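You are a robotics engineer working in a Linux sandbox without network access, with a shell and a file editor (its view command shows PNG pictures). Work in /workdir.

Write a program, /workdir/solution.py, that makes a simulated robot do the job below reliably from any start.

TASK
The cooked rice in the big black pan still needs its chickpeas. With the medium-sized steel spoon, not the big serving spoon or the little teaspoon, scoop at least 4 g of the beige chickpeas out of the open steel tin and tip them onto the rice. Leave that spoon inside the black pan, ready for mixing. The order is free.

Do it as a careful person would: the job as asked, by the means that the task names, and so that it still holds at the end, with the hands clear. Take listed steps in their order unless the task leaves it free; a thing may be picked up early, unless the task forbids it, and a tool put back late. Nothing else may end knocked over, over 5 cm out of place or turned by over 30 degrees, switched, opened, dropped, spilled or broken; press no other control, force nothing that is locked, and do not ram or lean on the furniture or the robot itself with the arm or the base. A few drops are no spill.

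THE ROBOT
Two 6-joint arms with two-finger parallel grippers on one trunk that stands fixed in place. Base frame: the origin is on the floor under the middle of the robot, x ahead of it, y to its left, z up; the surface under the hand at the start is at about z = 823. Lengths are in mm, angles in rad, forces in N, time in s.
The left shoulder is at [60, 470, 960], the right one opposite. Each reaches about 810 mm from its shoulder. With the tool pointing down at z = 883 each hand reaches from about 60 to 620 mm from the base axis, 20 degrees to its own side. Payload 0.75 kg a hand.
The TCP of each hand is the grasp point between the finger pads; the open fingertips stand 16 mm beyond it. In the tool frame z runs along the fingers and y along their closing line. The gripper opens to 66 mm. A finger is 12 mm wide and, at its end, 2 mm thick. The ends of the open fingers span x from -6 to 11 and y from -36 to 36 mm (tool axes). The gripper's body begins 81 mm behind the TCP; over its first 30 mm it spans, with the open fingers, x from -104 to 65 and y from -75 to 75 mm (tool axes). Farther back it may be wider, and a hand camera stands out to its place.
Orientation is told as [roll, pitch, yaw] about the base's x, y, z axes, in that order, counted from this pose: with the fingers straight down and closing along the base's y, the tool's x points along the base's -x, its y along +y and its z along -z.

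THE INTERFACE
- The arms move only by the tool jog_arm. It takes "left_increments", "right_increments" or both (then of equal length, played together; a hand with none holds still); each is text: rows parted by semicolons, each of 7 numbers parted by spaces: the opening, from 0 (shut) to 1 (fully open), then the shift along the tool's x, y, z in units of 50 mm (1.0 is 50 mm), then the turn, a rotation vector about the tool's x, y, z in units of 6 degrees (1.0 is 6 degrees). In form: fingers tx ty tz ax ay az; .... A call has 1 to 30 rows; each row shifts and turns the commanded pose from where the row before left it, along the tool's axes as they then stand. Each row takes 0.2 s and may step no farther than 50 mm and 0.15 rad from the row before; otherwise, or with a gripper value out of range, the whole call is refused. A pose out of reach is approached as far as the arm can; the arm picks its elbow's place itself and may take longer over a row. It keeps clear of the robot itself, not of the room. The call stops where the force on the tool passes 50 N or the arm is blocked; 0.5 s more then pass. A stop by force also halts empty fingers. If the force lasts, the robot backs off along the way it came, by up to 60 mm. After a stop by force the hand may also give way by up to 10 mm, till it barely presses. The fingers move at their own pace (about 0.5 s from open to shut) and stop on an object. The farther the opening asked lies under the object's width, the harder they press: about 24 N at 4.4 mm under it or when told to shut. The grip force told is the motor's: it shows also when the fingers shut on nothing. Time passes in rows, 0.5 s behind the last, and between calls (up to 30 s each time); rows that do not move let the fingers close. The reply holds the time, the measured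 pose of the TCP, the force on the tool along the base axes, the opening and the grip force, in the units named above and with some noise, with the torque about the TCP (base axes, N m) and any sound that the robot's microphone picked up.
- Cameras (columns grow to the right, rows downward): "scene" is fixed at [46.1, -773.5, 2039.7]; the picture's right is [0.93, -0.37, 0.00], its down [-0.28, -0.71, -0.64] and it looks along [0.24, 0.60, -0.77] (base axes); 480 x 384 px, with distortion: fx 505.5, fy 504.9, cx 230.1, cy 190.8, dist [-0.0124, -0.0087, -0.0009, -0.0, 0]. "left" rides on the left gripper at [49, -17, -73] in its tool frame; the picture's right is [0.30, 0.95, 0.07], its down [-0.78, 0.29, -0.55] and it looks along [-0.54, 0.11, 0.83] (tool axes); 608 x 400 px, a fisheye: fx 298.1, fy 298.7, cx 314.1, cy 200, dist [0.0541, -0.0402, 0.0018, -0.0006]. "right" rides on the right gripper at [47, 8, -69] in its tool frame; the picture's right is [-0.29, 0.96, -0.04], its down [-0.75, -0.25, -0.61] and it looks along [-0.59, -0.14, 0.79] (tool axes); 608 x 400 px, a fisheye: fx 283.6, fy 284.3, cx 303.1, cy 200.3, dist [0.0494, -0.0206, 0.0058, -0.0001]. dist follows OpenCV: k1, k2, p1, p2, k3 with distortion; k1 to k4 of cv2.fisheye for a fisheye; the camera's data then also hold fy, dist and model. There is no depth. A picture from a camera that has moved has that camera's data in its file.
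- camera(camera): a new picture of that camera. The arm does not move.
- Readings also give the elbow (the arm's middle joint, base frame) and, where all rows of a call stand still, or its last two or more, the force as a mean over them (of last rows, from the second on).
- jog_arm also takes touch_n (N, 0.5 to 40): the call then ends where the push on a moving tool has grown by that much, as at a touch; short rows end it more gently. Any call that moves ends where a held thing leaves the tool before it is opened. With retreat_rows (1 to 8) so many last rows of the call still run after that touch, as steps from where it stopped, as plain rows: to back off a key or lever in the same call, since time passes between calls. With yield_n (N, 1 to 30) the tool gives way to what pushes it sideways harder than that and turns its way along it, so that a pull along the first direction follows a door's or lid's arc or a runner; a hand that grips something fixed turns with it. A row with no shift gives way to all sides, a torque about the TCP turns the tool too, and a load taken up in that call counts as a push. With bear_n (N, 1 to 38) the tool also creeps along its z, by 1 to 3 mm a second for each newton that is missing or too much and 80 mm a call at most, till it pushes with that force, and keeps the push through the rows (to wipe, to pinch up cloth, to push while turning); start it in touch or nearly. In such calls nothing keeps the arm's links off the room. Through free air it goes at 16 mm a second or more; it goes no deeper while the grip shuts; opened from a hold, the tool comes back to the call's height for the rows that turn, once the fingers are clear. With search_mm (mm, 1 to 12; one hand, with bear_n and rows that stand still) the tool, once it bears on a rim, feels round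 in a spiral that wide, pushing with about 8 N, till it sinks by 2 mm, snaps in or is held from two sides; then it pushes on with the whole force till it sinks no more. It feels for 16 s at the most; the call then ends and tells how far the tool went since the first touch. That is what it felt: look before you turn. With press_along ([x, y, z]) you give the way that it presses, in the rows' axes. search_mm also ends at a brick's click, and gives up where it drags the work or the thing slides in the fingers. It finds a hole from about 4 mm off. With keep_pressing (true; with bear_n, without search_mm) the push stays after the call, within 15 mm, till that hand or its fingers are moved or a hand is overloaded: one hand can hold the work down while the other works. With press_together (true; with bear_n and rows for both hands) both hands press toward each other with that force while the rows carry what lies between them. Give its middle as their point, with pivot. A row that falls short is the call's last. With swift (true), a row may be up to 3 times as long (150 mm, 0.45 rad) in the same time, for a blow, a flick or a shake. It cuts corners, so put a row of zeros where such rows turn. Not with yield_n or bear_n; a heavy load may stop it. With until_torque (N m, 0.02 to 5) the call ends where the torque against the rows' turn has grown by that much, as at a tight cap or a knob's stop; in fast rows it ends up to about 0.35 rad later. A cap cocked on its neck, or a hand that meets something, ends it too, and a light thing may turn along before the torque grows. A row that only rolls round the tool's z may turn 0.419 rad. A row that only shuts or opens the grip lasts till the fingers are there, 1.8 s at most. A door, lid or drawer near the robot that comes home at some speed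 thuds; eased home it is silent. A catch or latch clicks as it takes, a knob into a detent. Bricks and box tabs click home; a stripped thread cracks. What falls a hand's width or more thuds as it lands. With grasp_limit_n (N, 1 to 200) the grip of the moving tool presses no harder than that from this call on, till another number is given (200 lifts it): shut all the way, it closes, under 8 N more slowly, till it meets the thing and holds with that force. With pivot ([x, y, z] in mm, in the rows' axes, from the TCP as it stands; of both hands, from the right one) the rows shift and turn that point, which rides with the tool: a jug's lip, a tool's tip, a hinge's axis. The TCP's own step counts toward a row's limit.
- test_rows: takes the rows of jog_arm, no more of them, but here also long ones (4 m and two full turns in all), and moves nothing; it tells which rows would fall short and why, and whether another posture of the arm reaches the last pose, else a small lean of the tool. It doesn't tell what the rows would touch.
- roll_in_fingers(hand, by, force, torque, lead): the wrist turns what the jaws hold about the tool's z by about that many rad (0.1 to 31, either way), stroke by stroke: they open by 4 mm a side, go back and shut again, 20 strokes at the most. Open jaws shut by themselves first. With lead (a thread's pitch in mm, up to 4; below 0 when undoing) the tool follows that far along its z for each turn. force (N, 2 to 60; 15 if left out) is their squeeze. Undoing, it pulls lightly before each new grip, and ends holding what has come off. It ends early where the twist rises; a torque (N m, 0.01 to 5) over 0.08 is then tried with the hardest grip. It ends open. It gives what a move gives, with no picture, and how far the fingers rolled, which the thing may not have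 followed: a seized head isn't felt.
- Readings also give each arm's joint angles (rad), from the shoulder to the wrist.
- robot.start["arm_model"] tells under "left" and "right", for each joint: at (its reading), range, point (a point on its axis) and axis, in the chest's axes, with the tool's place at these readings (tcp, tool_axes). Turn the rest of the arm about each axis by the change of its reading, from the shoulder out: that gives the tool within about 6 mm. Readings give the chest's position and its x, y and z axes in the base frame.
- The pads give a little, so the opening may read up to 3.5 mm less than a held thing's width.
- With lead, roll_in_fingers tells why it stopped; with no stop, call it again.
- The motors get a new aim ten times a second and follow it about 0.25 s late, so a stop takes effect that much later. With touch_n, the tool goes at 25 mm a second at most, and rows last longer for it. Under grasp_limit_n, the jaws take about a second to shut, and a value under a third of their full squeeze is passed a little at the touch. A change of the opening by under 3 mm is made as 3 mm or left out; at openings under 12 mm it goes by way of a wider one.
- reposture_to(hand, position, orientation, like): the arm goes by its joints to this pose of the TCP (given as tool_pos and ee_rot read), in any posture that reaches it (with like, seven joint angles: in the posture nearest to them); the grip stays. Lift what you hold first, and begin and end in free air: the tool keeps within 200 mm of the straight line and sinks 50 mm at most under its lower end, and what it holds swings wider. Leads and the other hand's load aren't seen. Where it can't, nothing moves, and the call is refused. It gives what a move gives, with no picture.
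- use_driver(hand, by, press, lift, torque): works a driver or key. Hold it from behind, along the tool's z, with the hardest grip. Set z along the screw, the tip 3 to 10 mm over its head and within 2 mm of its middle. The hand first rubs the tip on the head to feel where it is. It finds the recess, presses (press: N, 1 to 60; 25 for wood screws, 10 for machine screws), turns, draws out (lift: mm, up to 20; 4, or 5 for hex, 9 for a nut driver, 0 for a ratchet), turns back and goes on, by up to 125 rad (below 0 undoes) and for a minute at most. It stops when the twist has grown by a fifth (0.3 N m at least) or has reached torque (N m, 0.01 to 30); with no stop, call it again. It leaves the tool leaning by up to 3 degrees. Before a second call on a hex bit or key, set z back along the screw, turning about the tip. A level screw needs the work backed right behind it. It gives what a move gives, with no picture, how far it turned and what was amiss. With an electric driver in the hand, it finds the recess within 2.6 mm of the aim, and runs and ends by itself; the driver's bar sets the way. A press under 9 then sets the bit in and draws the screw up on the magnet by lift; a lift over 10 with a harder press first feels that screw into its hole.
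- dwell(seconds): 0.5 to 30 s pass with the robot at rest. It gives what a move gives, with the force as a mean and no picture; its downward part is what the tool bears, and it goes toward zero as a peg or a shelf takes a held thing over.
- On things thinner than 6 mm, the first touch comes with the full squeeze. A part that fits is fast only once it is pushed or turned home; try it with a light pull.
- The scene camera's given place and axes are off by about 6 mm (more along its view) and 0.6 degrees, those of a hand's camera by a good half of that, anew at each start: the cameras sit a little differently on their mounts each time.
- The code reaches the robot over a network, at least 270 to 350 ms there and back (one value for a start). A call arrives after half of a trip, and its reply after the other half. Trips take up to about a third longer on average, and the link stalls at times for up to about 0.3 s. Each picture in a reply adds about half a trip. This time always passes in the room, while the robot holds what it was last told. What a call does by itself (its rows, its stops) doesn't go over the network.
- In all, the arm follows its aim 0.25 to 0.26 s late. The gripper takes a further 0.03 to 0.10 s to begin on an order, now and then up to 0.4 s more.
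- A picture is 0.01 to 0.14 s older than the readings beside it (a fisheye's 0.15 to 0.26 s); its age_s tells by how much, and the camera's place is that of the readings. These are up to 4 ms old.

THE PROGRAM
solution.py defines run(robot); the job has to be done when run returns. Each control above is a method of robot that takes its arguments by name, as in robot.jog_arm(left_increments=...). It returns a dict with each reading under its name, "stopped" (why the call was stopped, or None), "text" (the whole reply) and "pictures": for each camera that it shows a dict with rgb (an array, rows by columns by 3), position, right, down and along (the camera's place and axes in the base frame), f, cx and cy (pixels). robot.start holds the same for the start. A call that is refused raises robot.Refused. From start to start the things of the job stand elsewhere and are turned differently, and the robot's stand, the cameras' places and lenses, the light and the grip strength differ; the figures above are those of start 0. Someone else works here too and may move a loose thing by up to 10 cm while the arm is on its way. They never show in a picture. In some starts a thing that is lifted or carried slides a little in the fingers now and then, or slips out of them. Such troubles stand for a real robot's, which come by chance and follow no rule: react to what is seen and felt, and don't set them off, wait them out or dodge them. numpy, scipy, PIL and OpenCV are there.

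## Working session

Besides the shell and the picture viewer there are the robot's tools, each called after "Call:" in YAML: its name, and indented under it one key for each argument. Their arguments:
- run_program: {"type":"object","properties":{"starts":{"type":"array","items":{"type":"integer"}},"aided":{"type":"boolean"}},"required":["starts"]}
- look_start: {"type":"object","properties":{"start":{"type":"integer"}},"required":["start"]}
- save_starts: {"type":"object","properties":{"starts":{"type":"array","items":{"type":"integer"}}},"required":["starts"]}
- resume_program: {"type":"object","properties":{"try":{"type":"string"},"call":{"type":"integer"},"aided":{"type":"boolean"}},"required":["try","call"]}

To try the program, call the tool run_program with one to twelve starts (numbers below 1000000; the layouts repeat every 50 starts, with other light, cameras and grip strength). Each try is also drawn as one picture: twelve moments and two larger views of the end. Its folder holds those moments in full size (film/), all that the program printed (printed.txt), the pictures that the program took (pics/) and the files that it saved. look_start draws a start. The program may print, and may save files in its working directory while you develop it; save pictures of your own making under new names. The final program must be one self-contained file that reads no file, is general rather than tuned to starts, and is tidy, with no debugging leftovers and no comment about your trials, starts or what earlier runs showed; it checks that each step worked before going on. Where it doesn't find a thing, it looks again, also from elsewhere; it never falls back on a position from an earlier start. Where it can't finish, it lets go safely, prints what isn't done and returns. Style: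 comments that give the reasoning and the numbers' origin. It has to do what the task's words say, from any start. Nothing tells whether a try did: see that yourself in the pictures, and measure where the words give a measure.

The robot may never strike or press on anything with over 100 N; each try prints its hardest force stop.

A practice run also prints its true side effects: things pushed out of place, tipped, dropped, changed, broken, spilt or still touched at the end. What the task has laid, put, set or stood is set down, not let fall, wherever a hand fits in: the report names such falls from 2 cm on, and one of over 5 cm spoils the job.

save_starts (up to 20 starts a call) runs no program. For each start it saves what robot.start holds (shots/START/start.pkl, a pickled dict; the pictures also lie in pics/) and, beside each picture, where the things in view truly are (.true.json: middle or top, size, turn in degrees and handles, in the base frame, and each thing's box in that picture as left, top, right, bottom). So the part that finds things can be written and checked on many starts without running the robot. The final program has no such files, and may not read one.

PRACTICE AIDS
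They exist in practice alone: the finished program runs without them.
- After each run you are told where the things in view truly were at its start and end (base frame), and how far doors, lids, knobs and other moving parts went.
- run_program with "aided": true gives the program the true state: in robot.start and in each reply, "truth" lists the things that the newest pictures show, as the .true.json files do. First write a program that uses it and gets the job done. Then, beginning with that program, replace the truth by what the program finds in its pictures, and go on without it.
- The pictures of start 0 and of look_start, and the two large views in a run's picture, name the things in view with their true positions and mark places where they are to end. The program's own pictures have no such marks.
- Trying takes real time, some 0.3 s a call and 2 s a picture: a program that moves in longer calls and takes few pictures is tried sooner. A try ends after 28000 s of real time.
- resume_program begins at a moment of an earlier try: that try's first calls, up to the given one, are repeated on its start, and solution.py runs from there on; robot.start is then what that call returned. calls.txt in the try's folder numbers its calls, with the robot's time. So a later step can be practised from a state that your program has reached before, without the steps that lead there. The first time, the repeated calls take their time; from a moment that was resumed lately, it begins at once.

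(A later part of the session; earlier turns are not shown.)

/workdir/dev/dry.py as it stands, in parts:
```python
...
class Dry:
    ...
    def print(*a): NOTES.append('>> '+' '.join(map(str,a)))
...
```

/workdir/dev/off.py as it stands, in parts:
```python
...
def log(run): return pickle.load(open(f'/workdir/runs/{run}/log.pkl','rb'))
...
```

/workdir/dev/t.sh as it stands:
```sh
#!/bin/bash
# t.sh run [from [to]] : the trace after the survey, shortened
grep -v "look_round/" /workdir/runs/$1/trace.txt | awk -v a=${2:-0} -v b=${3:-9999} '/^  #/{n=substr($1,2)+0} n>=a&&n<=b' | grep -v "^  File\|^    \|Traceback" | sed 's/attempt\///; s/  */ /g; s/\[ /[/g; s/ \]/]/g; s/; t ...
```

```bash
cd /workdir && dev/t.sh 054_start603 60 260 | head -150; ls runs/054_start603 runs/054_start603/pics | head -100
```

```text
 #60 t161 R pick_up/move p[398.1 -382.5 844.1] err[-0.7 -0.3 -1.5] op65.9/28.2 F[-2 -2 3] | c[28.1 0.5 9.7] h[54.4 1.2 10.4] y9 t0
 #61 t163 R pick_up/move p[397.6 -381.4 844.3] err[-1.2 0.9 -1.2] op65.9/28.2 F[12 3 -6] | c[27.8 -0.7 9.9] h[54.2 -0. 10.5] y9 t0
 #62 t164 R pick_up/move p[398.2 -382. 846.5] err[-0.6 0.3 1.] op65.9/28.2 F[-2 0 -10] | c[28.3 -0. 12.] h[54.6 0.7 12.6] y9 t0
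 #63 cam right pick_up/look
close [0.6 0.8 0.] [0. 0. 0.2] 0.86
 #64 t166 R pick_up/shut_on_spoon/grip p[399.1 -382.3 847.] op65.9/5.3 F[-2 1 -4] | c[29.2 0.5 12.4] h[55.5 1.4 11.9] y9 t3
 #65 t169 R pick_up/move p[397.1 -382.4 975.8] err[-0.3 0. 0.2] op65.9/5.3 F[0 -1 -8] | c[30.1 0.8 13.4] h[56.6 0.7 13.] y9 t3
meeting [-60. 0. 0.] [15. 10. 45.] 160
 #66 t173 R take_like_a_pen/offer/swing p[435. -147.5 1038.6] err[-0.8 -0.7 -1.1] op65.9/5.3 F[-18 -8 -6] | c[27.8 -0.4 13.5] h[54.3 -0.4 13.1] y15 t43
 #67 t180 L _take2/take_over/swing p[396.5 -68.9 1074.4] err[0.3 0.1 0.8] op44.0/5.4 F[-12 15 -2] | c[14.9 -5.3 86.] h[-10.4 -1. 91.3] y15 t43
 #68 t182 L _take2/take_over/move p[391. -141.2 1044.] err[0.3 1. 1.1] op44.0/5.3 F[-17 24 -2] | c[14.8 -5.8 7.3] h[-10.5 -1.5 12.7] y15 t44
 #69 t184 L take_over/shut_on_spoon/grip p[391.4 -142.5 1043.2] op1.6/5.0 F[-9 12 0] | c[15.2 -5. 6.8] h[-11.1 -0.6 13.] y15 t27
 #70 t185 R take_over/let_go/grip p[434.6 -145.3 1041.1] op1.4/43.8 F[-8 -4 0] | c[26.8 -4.5 12.7] h[53.3 -4.5 12.3] y15 t29
 #71 t187 R take_over/let_go/move p[459.8 -198.3 1096.1] err[0.7 -0.6 -0.2] op1.4/43.8 F[-20 -5 -9] | c[27.5 -4.2 93.1] h[53.9 -4.2 92.7] y14 t29
 #72 cam right take_like_a_pen/review_hold/look
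review [-7.3 -0.1 0.] [-0. -0. 2.8] 0.53
 #73 t195 R _take2/take_over/swing p[263.4 -174.4 1050.1] err[0.1 0.3 1.1] op1.4/43.8 F[0 2 5]
 #74 t197 R _take2/take_over/move p[341.2 -157.8 1043.8] err[-0.4 1.2 -0.3] op1.4/43.8 F[-4 -10 2] | c[5.5 4. 65.4] h[3.8 1. 38.7] y12 t29
 #75 t199 R take_over/shut_on_spoon/grip p[341.3 -157.3 1043.5] op1.6/1.4 F[-5 -8 1] | c[5.3 2.5 65.2] h[4.5 -0.8 38.2] y12 t30
 #76 t201 L take_over/let_go/grip p[391.7 -142.4 1043.8] op44.2/1.4 F[-3 3 -1] | c[15. -4.8 8.9] h[-10.4 -0.2 12.9] y12 t30
 #77 t204 L take_over/let_go/move p[397. -69.1 1074.3] err[-0.2 -0.1 -0.7] op44.2/1.4 F[17 -20 2] | c[15.5 -4.2 90.7] h[-10. -0. 93.8] y9 t30
 #78 t209 L watch/swing p[358.3 158.9 1153.1] err[0.4 -1.5 -1.4] op65.9/1.4 F[0 0 -10]
way [461.5 -184. 825.] -25 (-12, 42, 76)
 #79 t213 R scoop/hover_over_tin/swing p[357.3 -199.2 1090.] err[0.3 1. 0.1] op65.9/1.4 F[0 2 -8] | c[9.1 4.8 63.2] h[6.4 0.9 37.8] y0 t55
 #80 t215 R scoop/hover_over_tin/move p[378.2 -196.4 1080.4] err[-1.2 -0.3 -0.5] op65.9/1.4 F[-8 -9 -8] | c[8.3 4.2 64.9] h[6.3 0.8 38.4] y-2 t65
 #81 cam right scoop/hover_over_tin/look
tin seen [1.5 1.5 0.]
steel 0.9 -10.5
way [463. -182.5 825.] -25 (-12, 42, 76)
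way [453.7 32.3 867.] -25 (0, 30, 56)
 #82 t218 R _scoop2/scoop/move p[405.5 -194.8 1014.4] err[1.3 -2.9 -1.5] op65.9/1.4 F[1 2 6] | c[7.3 4. 64.5] h[5.4 1.1 38.6] y19 t76
 #83 t224 R _scoop2/scoop/move p[374.9 -198.5 960.8] err[0.3 -0.7 1.4] op65.9/1.4 F[9 11 -4] | c[8.3 4. 64.4] h[6.2 -0.5 38.4] y11 t43
 #84 t229 R _scoop2/scoop/move p[329.8 -203.7 935.9] err[0. 2. 1.5] op65.9/1.4 F[-1 -8 8] | c[8.9 3.6 64.9] h[6.4 -0.5 38.8] y11 t4
 #85 t232 R _scoop2/scoop/move p[310. -208.6 1001.1] err[0.2 0.9 1.6] op65.9/1.6 F[6 9 -12] | c[7.5 3. 64.5] h[5.4 -0.7 39.4] y11 t3
way [453.7 32.3 867.] -25 (0, 30, 56)
 #86 t236 R _pour2/move p[311.5 -34.6 1031.7] err[-2.8 2.3 0.2] op65.9/1.6 F[-5 -11 2] | c[9.2 4.2 67.1] h[6.2 0.2 40.7] y28 t3
 #87 t238 R _pour2/_drop/grip p[311.7 -33.6 1031.9] op65.9/9.0 F[-4 -12 2] | c[9.8 16.1 64.1] h[7.4 7.4 39.5] y26 t9
 #88 t239 R _pour2/_drop/grip p[311.7 -33.6 1031.9] op65.9/9.0 F[-3 -11 3] | c[9.8 16.1 64.1] h[7.4 7.4 39.5] y26 t9
 #89 t244 R _pour2/_drop/grip p[312.4 -33.6 1031.2] op65.9/1.9 F[-3 -9 2] | c[9.6 4.4 65.7] h[6.6 0.5 39.3] y26 t3
>> Trouble: injected drop at carry.
 #90 t246 L free_hands/let_go/grip p[358.5 159.3 1153.5] op65.9/1.9 F[5 -4 -3]
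 #91 t248 L free_hands/let_go/move p[351. 165.3 1207.4] err[-0.9 -0.6 -0.3] op65.9/1.9 F[-15 18 -22]
 #92 t251 L free_hands/park/swing p[231. 470.1 1117.7] err[1. 0.1 -2.3] op65.9/1.9 F[10 -2 10]
 #93 t252 R free_hands/let_go/grip p[312.4 -33.6 1031.2] op65.9/28.0 F[-3 -9 1]
 #94 t255 R free_hands/let_go/move p[247. -77.8 1018.6] err[0.5 -1.3 1.9] op65.9/28.0 F[4 12 -8]
 #95 t261 R free_hands/park/swing p[228.4 -469.2 1120.2] err[-1.6 0.8 0.2] op65.9/28.0 F[2 2 -8]
counter 825 tin [469. -182.5 925.] rice [466. 48. 866.] 41.0 [array([578., -176., 917.]), array([550., -270., 917.])]
spot (array([542.6, -464.5, 825.8]), array([-92.6, 0.8, 14.2])) 0.6 1.0 [0.58, 0.58]
spot (array([346.1, -49. , 824.9]), array([-75.4, -0.1, 3.6])) 0.61 1.0 [0.56, 0.59]
 #116 t311 R spoon_in_pan/park/swing p[229.8 -469.3 1120.2] err[-0.2 0.7 0.2] op65.9/65.9 F[8 2 8]
 #117 t314 L spoon_in_pan/watch/swing p[391. 182.2 1058.8] err[-1.3 0.3 -1.4] op65.9/65.9 F[-12 13 -7]
 #118 cam left locate_spoon/spoon_in_pan/look
 #119 t317 L spoon_in_pan/watch/swing p[455.3 81.3 1060.] err[-1.6 0.1 -0.1] op65.9/65.9 F[-19 23 -14]
 #120 cam left locate_spoon/spoon_in_pan/look
 #121 t320 L spoon_in_pan/watch/swing p[347.7 91.7 1059.3] err[1.2 0.9 -0.9] op65.9/65.9 F[13 -19 8]
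 #122 cam left locate_spoon/spoon_in_pan/look
spot (array([427.8, 55.7, 882.9]), array([-126.2, 19.1, 30.9])) 0.26 1.0 [0.12, 0.15]
 #123 t332 L watch/swing p[358.5 160.7 1152.5] err[0.6 0.4 -0.9] op65.9/65.9 F[0 -1 -9]
 #124 cam left weigh/look
>> About 1.8 g of chickpeas show on the rice.
hold left [-20. -20. 180.]
 #125 t336 L pick_up/swing p[390. 53.1 1022.1] err[-1. -1.6 0.9] op65.9/65.9 F[-4 5 2]
 #126 t338 L pick_up/move p[401.6 48.4 942.2] err[0.3 1. -0.] op40.0/65.9 F[2 -4 7] | c[-20. -5.1 60.5] h[-44.3 -2.9 52.8] y-129 t137
 #127 cam left pick_up/look
close [-0.4 -0.1 -0.] [-0. -0. 1.4] 0.09
>> Trouble: the spoon is no longer where it was.
 #128 t340 L free_hands/let_go/grip p[401.6 48.4 942.2] op40.0/65.9 F[2 -4 6] | c[-20. -5.1 60.5] h[-44.3 -2.9 52.8] y-129 t137
 #129 t343 L free_hands/let_go/move p[390.6 55.8 1020.9] err[-0.3 0. -0.3] op40.0/65.9 F[-2 3 -10]
 #130 t347 L free_hands/park/swing p[231.5 470.4 1119.1] err[1.5 0.4 -0.9] op40.0/65.9 F[11 -3 7]
 #131 t348 R free_hands/let_go/grip p[229.9 -469.6 1119.6] op40.0/65.9 F[7 2 9]
 #132 t350 R free_hands/let_go/move p[229.3 -470.4 1174.] err[-0.6 -0.7 -0.5] op40.0/65.9 F[-6 1 -12]
 #133 t352 R free_hands/park/swing p[228.9 -469.8 1119.4] err[-1.1 0.2 -0.6] op40.0/65.9 F[8 -2 9]
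counter 825 tin [467.5 -181. 925.] rice [466. 48. 866.] 41.0 [array([578., -176., 917.]), array([550., -270., 917.])]
spot (array([607. , -474.4, 826.]), array([-98.4, 1. , 14.2])) 0.61 1.0 [0.58, 0.6]
spot (array([348. , -52.7, 825.2]), array([-80.6, 0.2, 1.4])) 0.61 1.0 [0.57, 0.58]
 #154 t402 R spoon_in_pan/park/swing p[230.1 -468.3 1119.8] err[0.1 1.7 -0.2] op65.9/65.9 F[9 3 7]
 #155 t406 L spoon_in_pan/watch/swing p[390.5 181.5 1058.9] err[-1.8 -0.4 -1.2] op65.9/65.9 F[-12 11 -7]
 #156 cam left locate_spoon/spoon_in_pan/look
 #157 t408 L spoon_in_pan/watch/swing p[456. 81.5 1060.1] err[-0.9 0.2 -0.1] op65.9/65.9 F[-19 22 -12]
 #158 cam left locate_spoon/spoon_in_pan/look
 #159 t411 L spoon_in_pan/watch/swing p[346. 90.8 1058.2] err[-0.6 -0. -2.] op65.9/65.9 F[14 -19 8]
 #160 cam left locate_spoon/spoon_in_pan/look
spot (array([430.4, 55.1, 878.]), array([-129. , 15.4, 28.])) 0.25 1.0 [0.07, 0.11]
 #161 t422 L watch/swing p[358.7 160.4 1152.] err[0.8 0.1 -1.4] op65.9/65.9 F[0 -1 -9]
 #162 cam left weigh/look
>> About 1.8 g of chickpeas show on the rice.
hold left [-30. -10. 180.]
 #163 t427 L pick_up/swing p[407.5 90.9 1010.5] err[0.7 1.4 -0.2] op65.9/65.9 F[2 -2 8]
 #164 t429 L pick_up/move p[408.4 61.5 935.6] err[-1. 0.2 -0.2] op40.0/65.9 F[2 -3 6] | c[-19.9 -3.5 53.1] h[-42.6 -1.3 39.] y-129 t140
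 #165 cam left pick_up/look
close [-1.2 0.8 0.] [-0. 0. 3.4] 0.12
 #166 t432 L pick_up/move p[409.8 43.1 889.] err[-1.1 -0.6 -0.1] op28.0/65.9 F[-13 15 1] | c[-20.3 -2.7 2.9] h[-42.4 -1.2 -10.9] y-129 t141
 #167 cam left pick_up/look
close [2.3 -0.1 0.] [-0. 0. 4.7] 0.11
 #168 t434 L pick_up/shut_on_spoon/grip p[410.9 42.3 889.3] op0.0/65.9 F[-6 9 1] | c[-20. -1.3 2.9] h[-41.3 0.7 -10.9] y-129 t142
>> Trouble: the left fingers have missed their place on the spoon: they shut to 0.0 mm.
 #169 t435 L free_hands/let_go/grip p[410.9 42.3 889.3] op28.0/65.9 F[-4 6 2] | c[-20.2 -1. 3.9] h[-41.3 0.7 -10.9] y-129 t142
 #170 t437 L free_hands/let_go/move p[409.2 72.9 961.6] err[0.9 1.6 -2.2] op28.0/65.9 F[1 -1 -8] | c[-18.1 -2.5 82.3] h[-39.2 -0.7 67.6] y-129 t142
 #171 t441 L free_hands/park/swing p[230.8 471.1 1118.] err[0.8 1.1 -2.] op28.0/65.9 F[10 -2 8]
 #172 t442 R free_hands/let_go/grip p[230.1 -469.2 1119.8] op28.0/65.9 F[8 2 8]
 #173 t445 R free_hands/let_go/move p[229.8 -467.8 1175.1] err[-0.4 1.4 0.3] op28.0/65.9 F[-6 -1 -12]
 #174 t446 R free_hands/park/swing p[229.1 -470.1 1121.1] err[-0.9 -0.1 1.1] op28.0/65.9 F[9 2 9]
counter 825 tin [467.5 -182.5 925.] rice [466. 48. 865.] 40.0 [array([578., -176., 917.]), array([548., -270., 917.])]
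spot (array([609.1, -475. , 825.6]), array([-96.6, 0.6, 2.2])) 0.62 1.0 [0.57, 0.6]
spot (array([353.2, 78.7, 825.5]), array([68.2, 0.5, -5.5])) 0.66 1.0 [0.58, 0.6]
 #193 t492 R spoon_in_pan/park/swing p[228.6 -470.5 1120.9] err[-1.4 -0.5 0.9] op65.9/65.9 F[10 2 6]
 #194 t496 L spoon_in_pan/watch/swing p[391.1 183.1 1057.8] err[-1.2 1.2 -1.4] op65.9/65.9 F[-11 12 -6]
 #195 cam left locate_spoon/spoon_in_pan/look
 #196 t498 L spoon_in_pan/watch/swing p[454.6 81. 1059.5] err[-2.3 -0.3 0.4] op65.9/65.9 F[-20 22 -14]
 #197 cam left locate_spoon/spoon_in_pan/look
 #198 t501 L spoon_in_pan/watch/swing p[344.6 89.8 1058.2] err[-2. -1.1 -1.] op65.9/65.9 F[14 -19 8]
 #199 cam left locate_spoon/spoon_in_pan/look
spot (array([429.3, 57.8, 881.7]), array([-128.2, 16.4, 30.6])) 0.23 1.0 [0.09, 0.1]
 #200 t512 L watch/swing p[359. 161.9 1151.5] err[1.1 1.5 -0.9] op65.9/65.9 F[1 0 -9]
 #201 cam left weigh/look
>> About 1.8 g of chickpeas show on the rice.
hold left [-20. -20. 180.]
 #202 t517 L pick_up/swing p[394.6 62. 1020.5] err[-2.4 -0.8 -0.6] op65.9/65.9 F[-14 19 -7]
 #203 t519 L pick_up/move p[401.6 51. 942.4] err[-3. -1.3 0.3] op40.0/65.9 F[-2 1 5] | c[-20.6 -7.1 63.] h[-45.7 -4.2 53.9] y-129 t145
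 #204 cam left pick_up/look
close [-3.1 -1.1 -0.] [-0. 0. 0.6] 0.12
 #205 t522 L pick_up/move p[411. 50.6 894.1] err[0.4 1.9 0.9] op28.0/65.9 F[2 -4 6] | c[-12.8 -8.6 14.5] h[-37.9 -5.9 5.5] y-129 t145
 #206 t523 L pick_up/move p[411. 48.1 891.] err[0.4 -0.6 -2.2] op28.0/65.9 F[-8 10 1] | c[-14.4 -7.2 12.] h[-39.5 -5. 1.8] y-129 t145
 #207 t525 L pick_up/move p[411. 50.2 891.3] err[0.4 1.5 -1.9] op28.0/65.9 F[2 -4 -7] | c[-13. -8.6 12.5] h[-38.1 -6. 3.4] y-129 t146
 #208 t526 L pick_up/move p[409.6 47.3 893.4] err[-1. -1.4 0.2] op28.0/65.9 F[2 -1 -8] | c[-16.7 -7.7 14.6] h[-41.1 -4.3 5.4] y-129 t146
 #209 t527 L pick_up/move p[411.7 49.8 892.2] err[1.1 1.1 -1.1] op28.0/65.9 F[16 -21 -1] | c[-13.5 -8.3 13.5] h[-37.9 -5.2 4.4] y-129 t147
 #210 cam left pick_up/look
close [0.1 0.6 0.] [-0. -0. 1.3] 0.17
 #211 t530 L pick_up/move p[409.8 49.5 891.7] err[-1.3 1.4 -2.] op28.0/65.9 F[12 -17 -2] | c[-15.1 -9.5 14.] h[-39.4 -6.8 4.5] y-129 t147
 #212 t531 L pick_up/move p[412.3 49.1 895.3] err[1.1 1. 1.6] op28.0/65.9 F[-11 12 -1] | c[-13.6 -6.9 17.4] h[-38. -4.3 8.1] y-129 t148
 #213 t532 L pick_up/move p[412. 48.8 895.3] err[0.8 0.8 1.6] op28.0/65.9 F[-13 17 -1] | c[-14. -7. 17.4] h[-38.3 -4.4 8.] y-129 t148
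 #214 t533 L pick_up/move p[412.1 47.8 894.4] err[1. -0.2 0.7] op28.0/65.9 F[-4 5 4] | c[-14.6 -6.2 16.3] h[-38.9 -3.6 6.8] y-129 t148
 #215 cam left pick_up/look
close [0.4 1.6 -0.] [-0. -0. 0.9] 0.16
 #216 t535 L pick_up/shut_on_spoon/grip p[411.5 47.5 892.8] op0.0/65.9 F[-10 12 0] | c[-15.3 -6.8 14.6] h[-39.6 -4.2 5.1] y-129 t148
>> Trouble: the left fingers have missed their place on the spoon: they shut to 0.0 mm.
 #217 t536 L free_hands/let_go/grip p[411. 48. 893.3] op28.0/65.9 F[-14 19 -2] | c[-15.3 -7.3 16.1] h[-39.7 -4.5 6.6] y-129 t148
 #218 t539 L free_hands/let_go/move p[403.7 60.3 969.5] err[-0.4 0.6 -2.6] op28.0/65.9 F[-1 0 -9] | c[-15.5 -8.5 93.6] h[-40.5 -6.2 84.1] y-129 t149
 #219 t543 L free_hands/park/swing p[230.1 471.5 1118.2] err[0.1 1.5 -1.8] op28.0/65.9 F[11 -2 8]
 #220 t544 R free_hands/let_go/grip p[228.1 -471.1 1120.2] op28.0/65.9 F[8 2 8]
 #221 t546 R free_hands/let_go/move p[227.5 -470.7 1174.] err[-0.6 -0. -1.1] op28.0/65.9 F[-7 -2 -12]
 #222 t548 R free_hands/park/swing p[229.9 -469.3 1119.3] err[-0.1 0.7 -0.7] op28.0/65.9 F[8 2 8]
counter 826 tin [467.5 -182.5 926.] rice [466. 48. 867.] 41.0 [array([576., -176., 918.]), array([548., -268., 918.])]
spot (array([539.8, -529. , 825.2]), array([90.1, -0.7, -3.7])) 0.59 1.0 [0.58, 0.59]
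spot (array([347.2, -6.6, 826.9]), array([101.3, 0.8, -3.1])) 0.68 1.0 [0.6, 0.62]
 #243 t599 R spoon_in_pan/park/swing p[229.7 -469.5 1118.1] err[-0.3 0.5 -1.9] op65.9/65.9 F[-1 1 7]
 #244 t602 L spoon_in_pan/watch/swing p[392.4 182.2 1061.2] err[0.1 0.3 0.] op65.9/65.9 F[-11 10 -5]
 #245 cam left locate_spoon/spoon_in_pan/look
 #246 t605 L spoon_in_pan/watch/swing p[455.6 81.6 1059.9] err[-1.3 0.3 -1.3] op65.9/65.9 F[-21 22 -13]
 #247 cam left locate_spoon/spoon_in_pan/look
runs/054_start603:
calls.txt
film
film.png
log.pkl
pics
printed.txt
solution.py
trace.txt

runs/054_start603/pics:
000_left.json
000_left.png
000_right.json
000_right.png
000_scene.json
000_scene.png
006_left.json
006_left.png
009_left.json
009_left.png
011_left.json
011_left.png
014_left.json
014_left.png
016_left.json
016_left.png
019_left.json
019_left.png
022_left.json
022_left.png
024_left.json
024_left.png
027_left.json
027_left.png
029_left.json
029_left.png
033_right.json
033_right.png
036_right.json
036_right.png
039_right.json
039_right.png
041_right.json
041_right.png
044_right.json
044_right.png
046_right.json
046_right.png
049_right.json
049_right.png
051_right.json
051_right.png
054_right.json
054_right.png
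056_right.json
056_right.png
059_right.json
059_right.png
061_right.json
061_right.png
064_right.json
064_right.png
067_right.json
067_right.png
071_right.json
071_right.png
075_right.json
075_right.png
080_right.json
080_right.png
091_right.json
091_right.png
102_right.json
102_right.png
123_left.json
123_left.png
125_left.json
125_left.png
127_left.json
127_left.png
129_left.json
129_left.png
133_right.json
133_right.png
135_right.json
135_right.png
137_right.json
137_right.png
139_right.json
139_right.png
141_right.json
141_right.png
145_left.json
145_left.png
147_left.json
147_left.png
149_left.json
149_left.png
152_left.json
```

```bash
cd /workdir && cat dev/last.py dev/off.py; cat runs/054_start608/printed.txt | head -40; ls runs/054_start608
```

```text
import sys,glob,cv2,numpy as np
ds=sorted(d for r in sys.argv[1:] for d in glob.glob(f'/workdir/runs/{r}_start*'))
ims=[]
for d in ds:
    f=sorted(glob.glob(d+'/pics/*_left.png'))[-1]
    im=cv2.imread(f)[20:360,130:490]
    im=cv2.resize(im,None,fx=1.25,fy=1.25,interpolation=cv2.INTER_CUBIC)
    cv2.putText(im,d.split('/')[-1],(4,18),0,0.6,(0,255,255),2); ims.append(im)
while len(ims)%4: ims.append(ims[0]*0)
cv2.imwrite('/tmp/m.png',np.vstack([np.hstack(ims[i:i+4]) for i in range(0,len(ims),4)]))
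# offline helpers
import sys,glob,pickle,json,os
_src=''.join(open(f).read() for f in sorted(glob.glob('/workdir/src/*.py')))
exec(compile(_src,'src','exec'))
np.set_printoptions(precision=1,suppress=True,linewidth=200)
A=lambda *v: np.array(v,float)
class Fake:
    def __init__(s,i): s.start=pickle.load(open(f'/workdir/shots/{i}/start.pkl','rb'))
def things(i):
    T={}
    for c in ['scene','left','right']:
        for t in json.load(open(f'/workdir/shots/{i}/pics/000_{c}.true.json'))['things']: T[t['name'] if t['name']!='steel tumbler' else 'tumbler%d'%t['centre'][0]]=t
    return T
def log(run): return pickle.load(open(f'/workdir/runs/{run}/log.pkl','rb'))
def tr(r,name):
    T=r.get('truth') or []
    if isinstance(T,dict): T=T['things']
    for t in T:
        if t['name']==name: return t
def pictures(run,cal='last'):
    """rig and the Picture objects of a run, with the run's last calibration"""
    L=log(run); rig=Rig(type('F',(),dict(start=L[0]['r']))); out=[]
    for e in L:
        for k,v in e.get('cal',{}).items(): a=getattr(rig,k); a.offset,a.mount,a.stand=v[0],v[1],Pose(*v[2:])
    T={}
    for e in L:
        t=e['r'].get('truth') or []
        for x in (t['things'] if isinstance(t,dict) else t): T[x['name']]=x
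        if e['kind']=='camera' and e['kw']['camera']!='scene':
            s=e['kw']['camera']; rig.reading=e['reading']; P=Picture(e['r']['pictures'][s],getattr(rig,s)); P.n=e['n']; P.tag=e['tag']; P.truth=dict(T); P.e=e; out.append(P)
    if run.startswith('015'):
        f=f'/workdir/runs/{run}/cal.pkl'
        if not os.path.exists(f): print('cal',calibrate((rig.left,rig.right),out[:20])); pickle.dump([(a.offset,a.mount,a.stand.at,a.stand.axes) for a in (rig.left,rig.right)],open(f,'wb'))
        for a,v in zip((rig.left,rig.right),pickle.load(open(f,'rb'))): a.offset,a.mount,a.stand=v[0],v[1],Pose(*v[2:])
        for P in out: P.place()
    return rig,out
def draw(P,*poses,text=''):
    im=cv2.resize(P.rgb[...,::-1].astype(np.uint8),None,fx=1,fy=1)
    for pose,c in zip(poses,[(0,255,0),(0,0,255),(255,255,0)]):
        for p in P.project(pose@OUTLINE): cv2.circle(im,tuple((p*16).astype(int).clip(-99999,99999).tolist()),12,c,-1,cv2.LINE_AA,4)
    cv2.putText(im,text,(4,392),0,0.5,(0,255,255),1); return im
def sheet(ims,cols=3,scale=1,out='/tmp/m.png'):
    ims=list(ims)
    while len(ims)%cols: ims.append(ims[0]*0)
    cv2.imwrite(out,cv2.resize(np.vstack([np.hstack(ims[i:i+cols]) for i in range(0,len(ims),cols)]),None,fx=scale,fy=scale,interpolation=cv2.INTER_AREA))
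def bare_pictures(run,like,names):
    """Pictures of a run without a log, with the calibration of another run on the same start"""
    rig,Ps=pictures(like); raw=Rig(type('F',(),dict(start=log(like)[0]['r']))); out=[]
    for n in names:
        side=n.split('_')[1]; d=json.load(open(f'/workdir/runs/{run}/pics/{n}.json')); d['rgb']=cv2.imread(f'/workdir/runs/{run}/pics/{n}.png')[...,::-1]
        on=[p for p in Ps if p.arm.side==side][0].on_tool
        u,_,vt=np.linalg.svd(np.array([d['right'],d['down'],d['along']],float).T)
        a=getattr(raw,side); a.allows=lambda q:True; q=a.solve(Pose(d['position'],u@vt)@on.inverse)
        if side=='left': q=q*[-1,1,1,-1,1,-1]
        rig.reading={side+'_joint angles':np.insert(q,2,0),side+'_opening':66}
        P=Picture(d,getattr(rig,side)); P.n=n; out.append(P)
    return rig,out
def job_state(run):
    s=[e['state'] for e in log(run) if e.get('state')][-1]['job']
    return {k:(np.array(v[1]) if isinstance(v,tuple) and v[0]=='array' else v) for k,v in s.items()}
Trouble: injected drop at carry.
Trouble: the spoon is not in view.
About 2.2 g of chickpeas show on the rice.
Trouble: the spoon is no longer where it was.
About 2.2 g of chickpeas show on the rice.
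Trouble: the left fingers have missed their place on the spoon: they shut to 0.0 mm.
Trouble: the spoon is not in view.
About 2.6 g of chickpeas show on the rice.
Trouble: the left fingers have missed their place on the spoon: they shut to 0.0 mm.
About 2.6 g of chickpeas show on the rice.
Trouble: the left fingers have missed their place on the spoon: they shut to 0.0 mm.
About 2.6 g of chickpeas show on the rice.
Trouble: the left fingers have missed their place on the spoon: they shut to 0.0 mm.
Not done: 4 g of chickpeas have not been seen on the rice.
Not done: the spoon has not been seen lying in the pan.
calls.txt
film
film.png
log.pkl
pics
printed.txt
solution.py
trace.txt
```

```bash
cd /workdir && dev/t.sh 054_start609 80 175 | cut -c1-170; python - <<'P'
exec(open('/workdir/dev/off.py').read())
L=log('054_start609')
e=L[-1]; t=e['r'].get('truth'); 
names=set()
for e in L:
    t=e['r'].get('truth') or []
    for x in (t['things'] if isinstance(t,dict) else t): names.add(x['name'])
print(names)
P
```

```text
 #80 t193 R _take2/take_over/move p[347.4 -111.1 1034.7] err[-0. -0.6 1.1] op1.6/43.2 F[-4 -12 3] | c[1.4 4.2 61.9] h[1.6 0.2 35.7] y0 t13
 #81 t194 R take_over/shut_on_spoon/grip p[347.5 -110.6 1033.4] op1.6/1.6 F[-2 -10 1] | c[1.7 1.9 61.6] h[1.9 -2.2 35.5] y1 t13
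 #82 t196 L take_over/let_go/grip p[389.7 -103.3 1032.5] op43.6/1.6 F[-18 17 0] | c[21.3 -2.4 5.5] h[-4.1 2.3 11.3] y1 t14
 #83 t198 L take_over/let_go/move p[409.1 -24.1 1040.1] err[0.1 1.9 0.8] op43.6/1.6 F[16 -14 -5] | c[21.3 -4.3 87.5] h[-4.1 0.6 93.3] y0 t14
 #84 t202 L watch/swing p[352. 63.6 1072.8] err[0.4 1.9 -0.3] op65.6/1.6 F[-2 0 -9]
 #85 t207 L watch/swing p[371.9 243.3 1146.2] err[-0.2 1.4 -0.3] op65.6/1.6 F[0 -1 -9]
way [424. -164.5 817.] -25 (-12, 42, 76)
 #86 t211 R scoop/hover_over_tin/swing p[322.2 -188.8 1082.1] err[1. 0.1 0.3] op65.6/1.6 F[0 5 -4] | c[2.3 2.5 61.4] h[3.2 -1.3 34.6] y15 t56
 #87 t213 R scoop/hover_over_tin/move p[342.3 -184.5 1072.5] err[-0.8 -1.4 -0.4] op65.6/1.6 F[-8 -8 -6] | c[2.8 3.1 60.9] h[3.2 -1.4 35.2] y15 t66
 #88 cam right scoop/hover_over_tin/look
tin seen [0. 1.5 0.]
steel 0.92 1.5
way [424. -163. 817.] -25 (-12, 42, 76)
way [486.5 133.7 859.] -12 (0, 30, 56)
 #89 t216 R _scoop2/scoop/move p[364.9 -176.5 1007.1] err[-0.8 -1.1 -0.7] op65.6/1.6 F[1 1 6] | c[2.2 3.4 60.4] h[2.1 -0.6 35.] y14 t77
 #90 t222 R _scoop2/scoop/move p[336.8 -183.9 953.4] err[-0.1 -0.4 2.1] op65.6/1.6 F[7 11 -4] | c[2.8 2.7 61.2] h[2.8 -0.4 34.7] y14 t42
 #91 t227 R _scoop2/scoop/move p[292.7 -193.5 927.2] err[-0.1 1.6 0.8] op65.6/1.6 F[0 -6 9] | c[3.7 2.4 62.5] h[3. -1.7 36.2] y14 t4
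 #92 t230 R _scoop2/scoop/move p[272.4 -200.9 990.8] err[-0.9 -0.4 -0.6] op65.6/1.6 F[2 9 -13] | c[3.3 2.4 63.4] h[3.6 -1.5 36.7] y14 t2
way [486.5 133.7 859.] -12 (0, 30, 56)
 #93 t235 R _pour2/move p[370.6 29.6 1024.1] err[0.4 -1. 0.6] op65.6/1.6 F[-7 -12 3] | c[3.7 2.5 63.4] h[3.1 -1.2 37.4] y41 t3
 #94 t238 R _pour2/move p[383.4 39.5 978.] err[1.9 -1.5 -0.2] op65.6/1.6 F[-7 -13 1] | c[3.7 2.6 61.8] h[3.6 -1.2 35.9] y41 t31
 #95 t240 R _pour2/_drop/grip p[383.4 39.2 976.1] op65.6/9.2 F[-5 -12 2] | c[5.6 25.8 95.2] h[4.6 16.2 70.7] y38 t44
 #96 t241 R _pour2/_drop/grip p[383.4 39.2 976.1] op65.6/9.2 F[-4 -12 2] | c[5.6 25.8 95.2] h[4.6 16.2 70.7] y38 t44
 #97 t242 R _pour2/_drop/grip p[383.7 40. 977.5] op65.6/1.6 F[-7 -9 2] | c[6.6 -13.9 101.4] h[5.1 -11.9 74.6] y38 t18
>> Trouble: injected drop at tip.
 #98 t243 L free_hands/let_go/grip p[371.9 243.3 1146.2] op65.6/1.6 F[1 0 -9]
 #99 t245 L free_hands/let_go/move p[359.4 254.8 1223.8] err[-1. 3.3 -1.2] op65.6/1.6 F[-15 10 -21]
 #100 t248 L free_hands/park/swing p[229.1 471.2 1121.2] err[-0.9 1.2 1.2] op65.6/1.6 F[9 -2 10]
 #101 t250 R free_hands/let_go/grip p[383.4 40.2 977.3] op65.6/27.6 F[-6 -11 1] | c[4.5 49. 118.1] h[4.4 52. 91.8] y40 t17
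 #102 t252 R free_hands/let_go/move p[326.5 -11. 1007.9] err[-1.6 -1.6 1.] op65.6/27.6 F[7 13 -4]
 #103 t258 R free_hands/park/swing p[229.4 -468.1 1119.4] err[-0.6 1.9 -0.6] op65.6/27.6 F[2 1 -7]
counter 816 tin [424. -164.5 916.] rice [498. 150. 863.] 47.0 [array([570., -270., 908.]), array([646., -182., 908.])]
spot (array([625.2, -397.4, 817.9]), array([96.8, 1.8, -15.5])) 0.58 1.0 [0.54, 0.55]
spot (array([446.9, 10.6, 816.7]), array([-1.6, 0.6, 2.6])) 0.52 1.0 [0.47, 0.51]
 #124 t310 R spoon_in_pan/park/swing p[229. -471.4 1120.6] err[-1. -1.4 0.6] op65.6/65.6 F[10 1 6]
 #125 t313 L spoon_in_pan/watch/swing p[410.8 269.2 1056.1] err[-2.4 0.8 -1.1] op65.6/65.6 F[-13 8 -7]
 #126 cam left locate_spoon/spoon_in_pan/look
 #127 t316 L spoon_in_pan/watch/swing p[476.9 174. 1056.4] err[-2.3 2.4 -0.8] op65.6/65.6 F[-20 15 -11]
 #128 cam left locate_spoon/spoon_in_pan/look
 #129 t318 L spoon_in_pan/watch/swing p[366.8 182.7 1058.] err[0.5 0.9 0.8] op65.6/65.6 F[14 -12 6]
 #130 cam left locate_spoon/spoon_in_pan/look
spot (array([453.4, 92.9, 878.3]), array([39.3, 17.9, 2.6])) 0.3 1.0 [0.05, 0.08]
 #131 t329 L watch/swing p[370.6 242.6 1150.9] err[-1.5 0.7 0.5] op65.6/65.6 F[0 -1 -10]
 #132 cam left weigh/look
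>> About 1.4 g of chickpeas show on the rice.
hold left [0. -10. 180.]
 #133 t334 L pick_up/swing p[490.6 148.9 1014.] err[-1.9 2.7 -0.2] op65.6/65.6 F[-26 14 -9]
 #134 t337 L pick_up/move p[479.6 123.4 939.2] err[-0.4 0.7 0.4] op39.6/65.6 F[6 -1 6] | c[-17.2 -2.5 59.6] h[-44.4 -2. 61.1] y40 t18
 #135 cam left pick_up/look
close [-2.1 -0.2 0.] [-0. -0. -0.6] 0.39
 #136 t340 L pick_up/move p[470.4 107.6 892.5] err[-0.6 1.2 0.3] op28.0/65.6 F[5 -2 5] | c[-15.1 -2.5 10.4] h[-41.8 -1.1 10.7] y40 t18
 #137 cam left pick_up/look
close [-1.6 1.1 0.] [-0. -0. 0.7] 0.42
 #138 t341 L pick_up/shut_on_spoon/grip p[469.8 106.8 891.8] op3.2/65.6 F[7 -4 6] | c[-14.8 -1.9 9.7] h[-40.9 -1.2 9.9] y39 t18
 #139 t345 L pick_up/move p[490.2 148.5 1014.9] err[1. 3.9 -0.6] op3.2/65.6 F[-26 14 -11] | c[-14.1 -0.5 9.6] h[-40.7 -1. 10.7] y40 t18
meeting [0. 0. 0.] [70. 35. -0.] 26
 #140 t348 L take_like_a_pen/offer/swing p[506.8 177.8 986.8] err[0.2 2.1 -1.8] op3.2/65.6 F[23 -10 1] | c[-15.4 -0.2 9.4] h[-42.1 0.3 9.8] y70 t34
 #141 t354 R _take2/take_over/swing p[455.6 37.3 1055.1] err[1.9 -1.8 1.7] op3.2/43.6 F[-12 -12 -1]
 #142 t356 R _take2/take_over/move p[478.9 105.8 1018.7] err[0.3 -0.7 0.2] op3.2/43.6 F[-17 -17 -2] | c[3.2 1.2 66.8] h[3.7 -2.5 40.3] y71 t35
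 #143 t358 R take_over/shut_on_spoon/grip p[478.6 106.4 1020.5] op3.2/1.6 F[-11 -13 0] | c[3.9 2.9 67.1] h[4.3 -0.7 40.6] y71 t35
 #144 t359 L take_over/let_go/grip p[506.5 177.9 988.1] op44.0/1.6 F[18 -6 0] | c[-14.6 -0.2 10.5] h[-41.4 0.1 11.] y71 t35
 #145 t361 L take_over/let_go/move p[507.5 227.5 1053.1] err[-1.1 2.3 0.6] op44.0/1.6 F[-1 -1 -9] | c[-16.3 1. 92.2] h[-43. 1.2 92.6] y71 t35
 #146 t365 L watch/swing p[371.3 243.8 1150.2] err[-0.8 1.8 -0.2] op66.0/1.6 F[15 -10 11]
way [424. -164.5 816.] -25 (-12, 42, 76)
 #147 t370 R scoop/hover_over_tin/swing p[321. -190.5 1083.2] err[-0.1 -1.5 2.3] op66.0/1.6 F[8 10 2] | c[4.2 1.7 66.2] h[3.4 -1.6 40.4] y13 t55
 #148 t372 R scoop/hover_over_tin/move p[343.9 -184.3 1070.] err[0.9 -1.2 -1.9] op66.0/1.6 F[-8 -10 -8] | c[2.9 1.6 64.9] h[3.1 -2.1 38.6] y14 t65
 #149 cam right scoop/hover_over_tin/look
tin seen [0. 1.5 0.]
steel 0.9 -1.5
way [424. -163. 816.] -25 (-12, 42, 76)
way [486.5 133.7 863.] -12 (0, 30, 56)
 #150 t376 R _scoop2/scoop/move p[365.4 -177. 1006.6] err[-0.4 -1.2 -0.2] op66.0/1.6 F[1 0 6] | c[4.1 2.7 65.5] h[4.2 -1.4 39.] y15 t76
 #151 t381 R _scoop2/scoop/move p[337.4 -185. 950.8] err[0.3 -1.1 0.5] op66.0/1.6 F[8 12 -5] | c[5.4 2.6 65.2] h[4.9 -1.7 39.] y13 t42
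 #152 t386 R _scoop2/scoop/move p[293.8 -191.4 927.] err[1. 4.2 1.7] op66.0/1.6 F[1 -7 9] | c[6.5 2.1 66.2] h[5.4 -2. 40.8] y13 t4
 #153 t389 R _scoop2/scoop/move p[274.3 -200.2 991.4] err[1.1 0.7 1.] op66.0/1.6 F[2 7 -14] | c[6.6 1.6 67.2] h[5.3 -2.2 40.8] y13 t3
way [486.5 133.7 863.] -12 (0, 30, 56)
 #154 t394 R _pour2/pour/move p[371.7 28.9 1027.9] err[1.3 -1.2 0.4] op66.0/1.6 F[-8 -12 3] | c[6.9 1.9 67.3] h[5.6 -1.8 41.3] y40 t3
 #155 cam left _pour2/pour/look
pan seen [0. 0. 0.]
way [486.5 133.7 863.] -12 (0, 30, 56)
 #156 t399 R _pour2/pour/move p[414.6 70.3 1017.7] err[0.1 -0.5 1.1] op66.0/1.2 F[-11 -20 -6] | c[7.8 1.7 65.7] h[6.6 -2. 40.6] y38 t56
 #157 t406 R _pour2/pour/move p[393.8 51.4 1003.5] err[44. 40.3 -50.6] op66.0/1.2 F[8 19 -3] | c[8.9 2.6 66.3] h[6.4 -1.6 41.] y36 t41
 #158 t408 R _pour2/pour/move p[351.7 10.6 1052.6] err[1.8 -0.5 -1.5] op66.0/1.2 F[8 14 -2] | c[8.5 1.2 65.9] h[6.3 -2.7 40.1] y38 t36
 #159 cam left weigh/look
>> About 13.3 g of chickpeas show on the rice.
meeting [0. 30. 0.] [70. 35. -0.] 133
 #160 t412 R pass_to_left/offer/swing p[478.6 134.7 1022.1] err[0.1 0.4 2.] op66.0/1.2 F[-20 -20 -3] | c[9.6 3.5 66.9] h[7.8 -0.2 40.7] y65 t36
 #161 t416 L _take2/take_over/swing p[529.8 271.9 1035.7] err[-1.8 0.5 1.1] op44.0/1.2 F[-27 4 -9] | c[-45.2 8. 88.8] h[-71.8 6.5 89.1] y65 t36
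 #162 cam left take_over/review_hold/look
review [2.6 -6.8 0.] [-0. 0. -6.9] 0.56
 #163 t420 L _take2/take_over/move p[500.2 175.9 1010.4] err[-1.2 0.7 3.2] op44.0/1.2 F[24 -7 5] | c[23. -0.4 11.3] h[-4. 1.6 10.7] y65 t36
 #164 t421 L _take2/take_over/move p[500.6 175.1 1005.8] err[-0.8 -0.2 -1.4] op44.0/1.2 F[-22 8 -6] | c[20.9 -0.5 7.] h[-6.2 1.2 6.6] y65 t36
 #165 t422 L take_over/shut_on_spoon/grip p[501. 174.9 1005.4] op7.6/1.6 F[-14 6 0] | c[20.7 -0.6 6.7] h[-5.8 0.8 7.1] y65 t36
 #166 t424 R take_over/let_go/grip p[477.9 134.9 1021.] op7.6/43.6 F[5 4 2] | c[10.6 3.2 66.9] h[8.6 -0.3 40.6] y65 t36
 #167 t427 R take_over/let_go/move p[456.5 65. 1059.1] err[2.1 -2.4 2.2] op7.6/43.6 F[15 16 -1]
 #168 t432 R park/swing p[230.6 -470.9 1119.1] err[0.6 -0.9 -0.9] op7.6/43.6 F[9 2 6]
rest (0, 0) 0 0
 #169 t436 L set_down/swing p[487.7 135.6 947.2] err[-1.3 2.4 -1.1] op7.6/43.6 F[-23 18 -1] | c[20.6 0.6 7.2] h[-5.4 0.9 7.1] y64 t3
 #170 t438 L set_down/move p[487.8 133.7 889.2] err[-1.2 0.4 -1.1] op7.6/43.6 F[6 -4 5] | c[20. -0.2 7.2] h[-6.8 0.4 7.2] y64 t3
 #171 t440 L set_down/move p[487.8 133. 878.1] err[-1.2 -0.2 0.8] op8.0/43.6 F[3 -2 5] | c[19.8 -0.1 7.2] h[-6.2 0.2 7.1] y63 t3
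 #172 t441 L set_down/let_go/grip p[487.6 133.2 876.5] op28.0/43.6 F[-1 1 4] | c[20.1 -1.3 4.5] h[-5.8 -0.9 5.5] y62 t7
 #173 t444 L set_down/let_go/move p[486. 133.9 956.1] err[-1.8 1. -0.4] op28.0/43.6 F[-4 4 -9] | c[20.6 -0.6 85.1] h[-5.8 -0.9 85.1] y61 t7
 #174 t445 R spoon_in_pan/park/swing p[228.4 -470.2 1117.5] err[-1.6 -0.2 -2.5] op28.0/43.6 F[8 1 4]
 #175 t449 L spoon_in_pan/watch/swing p[412.2 269.1 1056.7] err[-1.1 0.7 -0.5] op65.6/43.6 F[15 -9 7]
{'teaspoon', 'large burner knob', 'spoon', 'blender speed dial', 'dish cloth', 'lump of jaggery', 'rice cooker lid', 'blender', 'left pot cupboard door', 'steel tumbler', 'kitchen spray bottle', 'jaggery bowl', 'rice cooker', 'steel rice spoon', 'top left drawer unit drawer', 'chickpea tin', 'tea pan', 'black cooking pan', 'chickpea tin lid', 'blender jug', 'second left drawer unit drawer', 'rice cooker heat dial', 'sponge', 'dish brush', 'lemon'}
```

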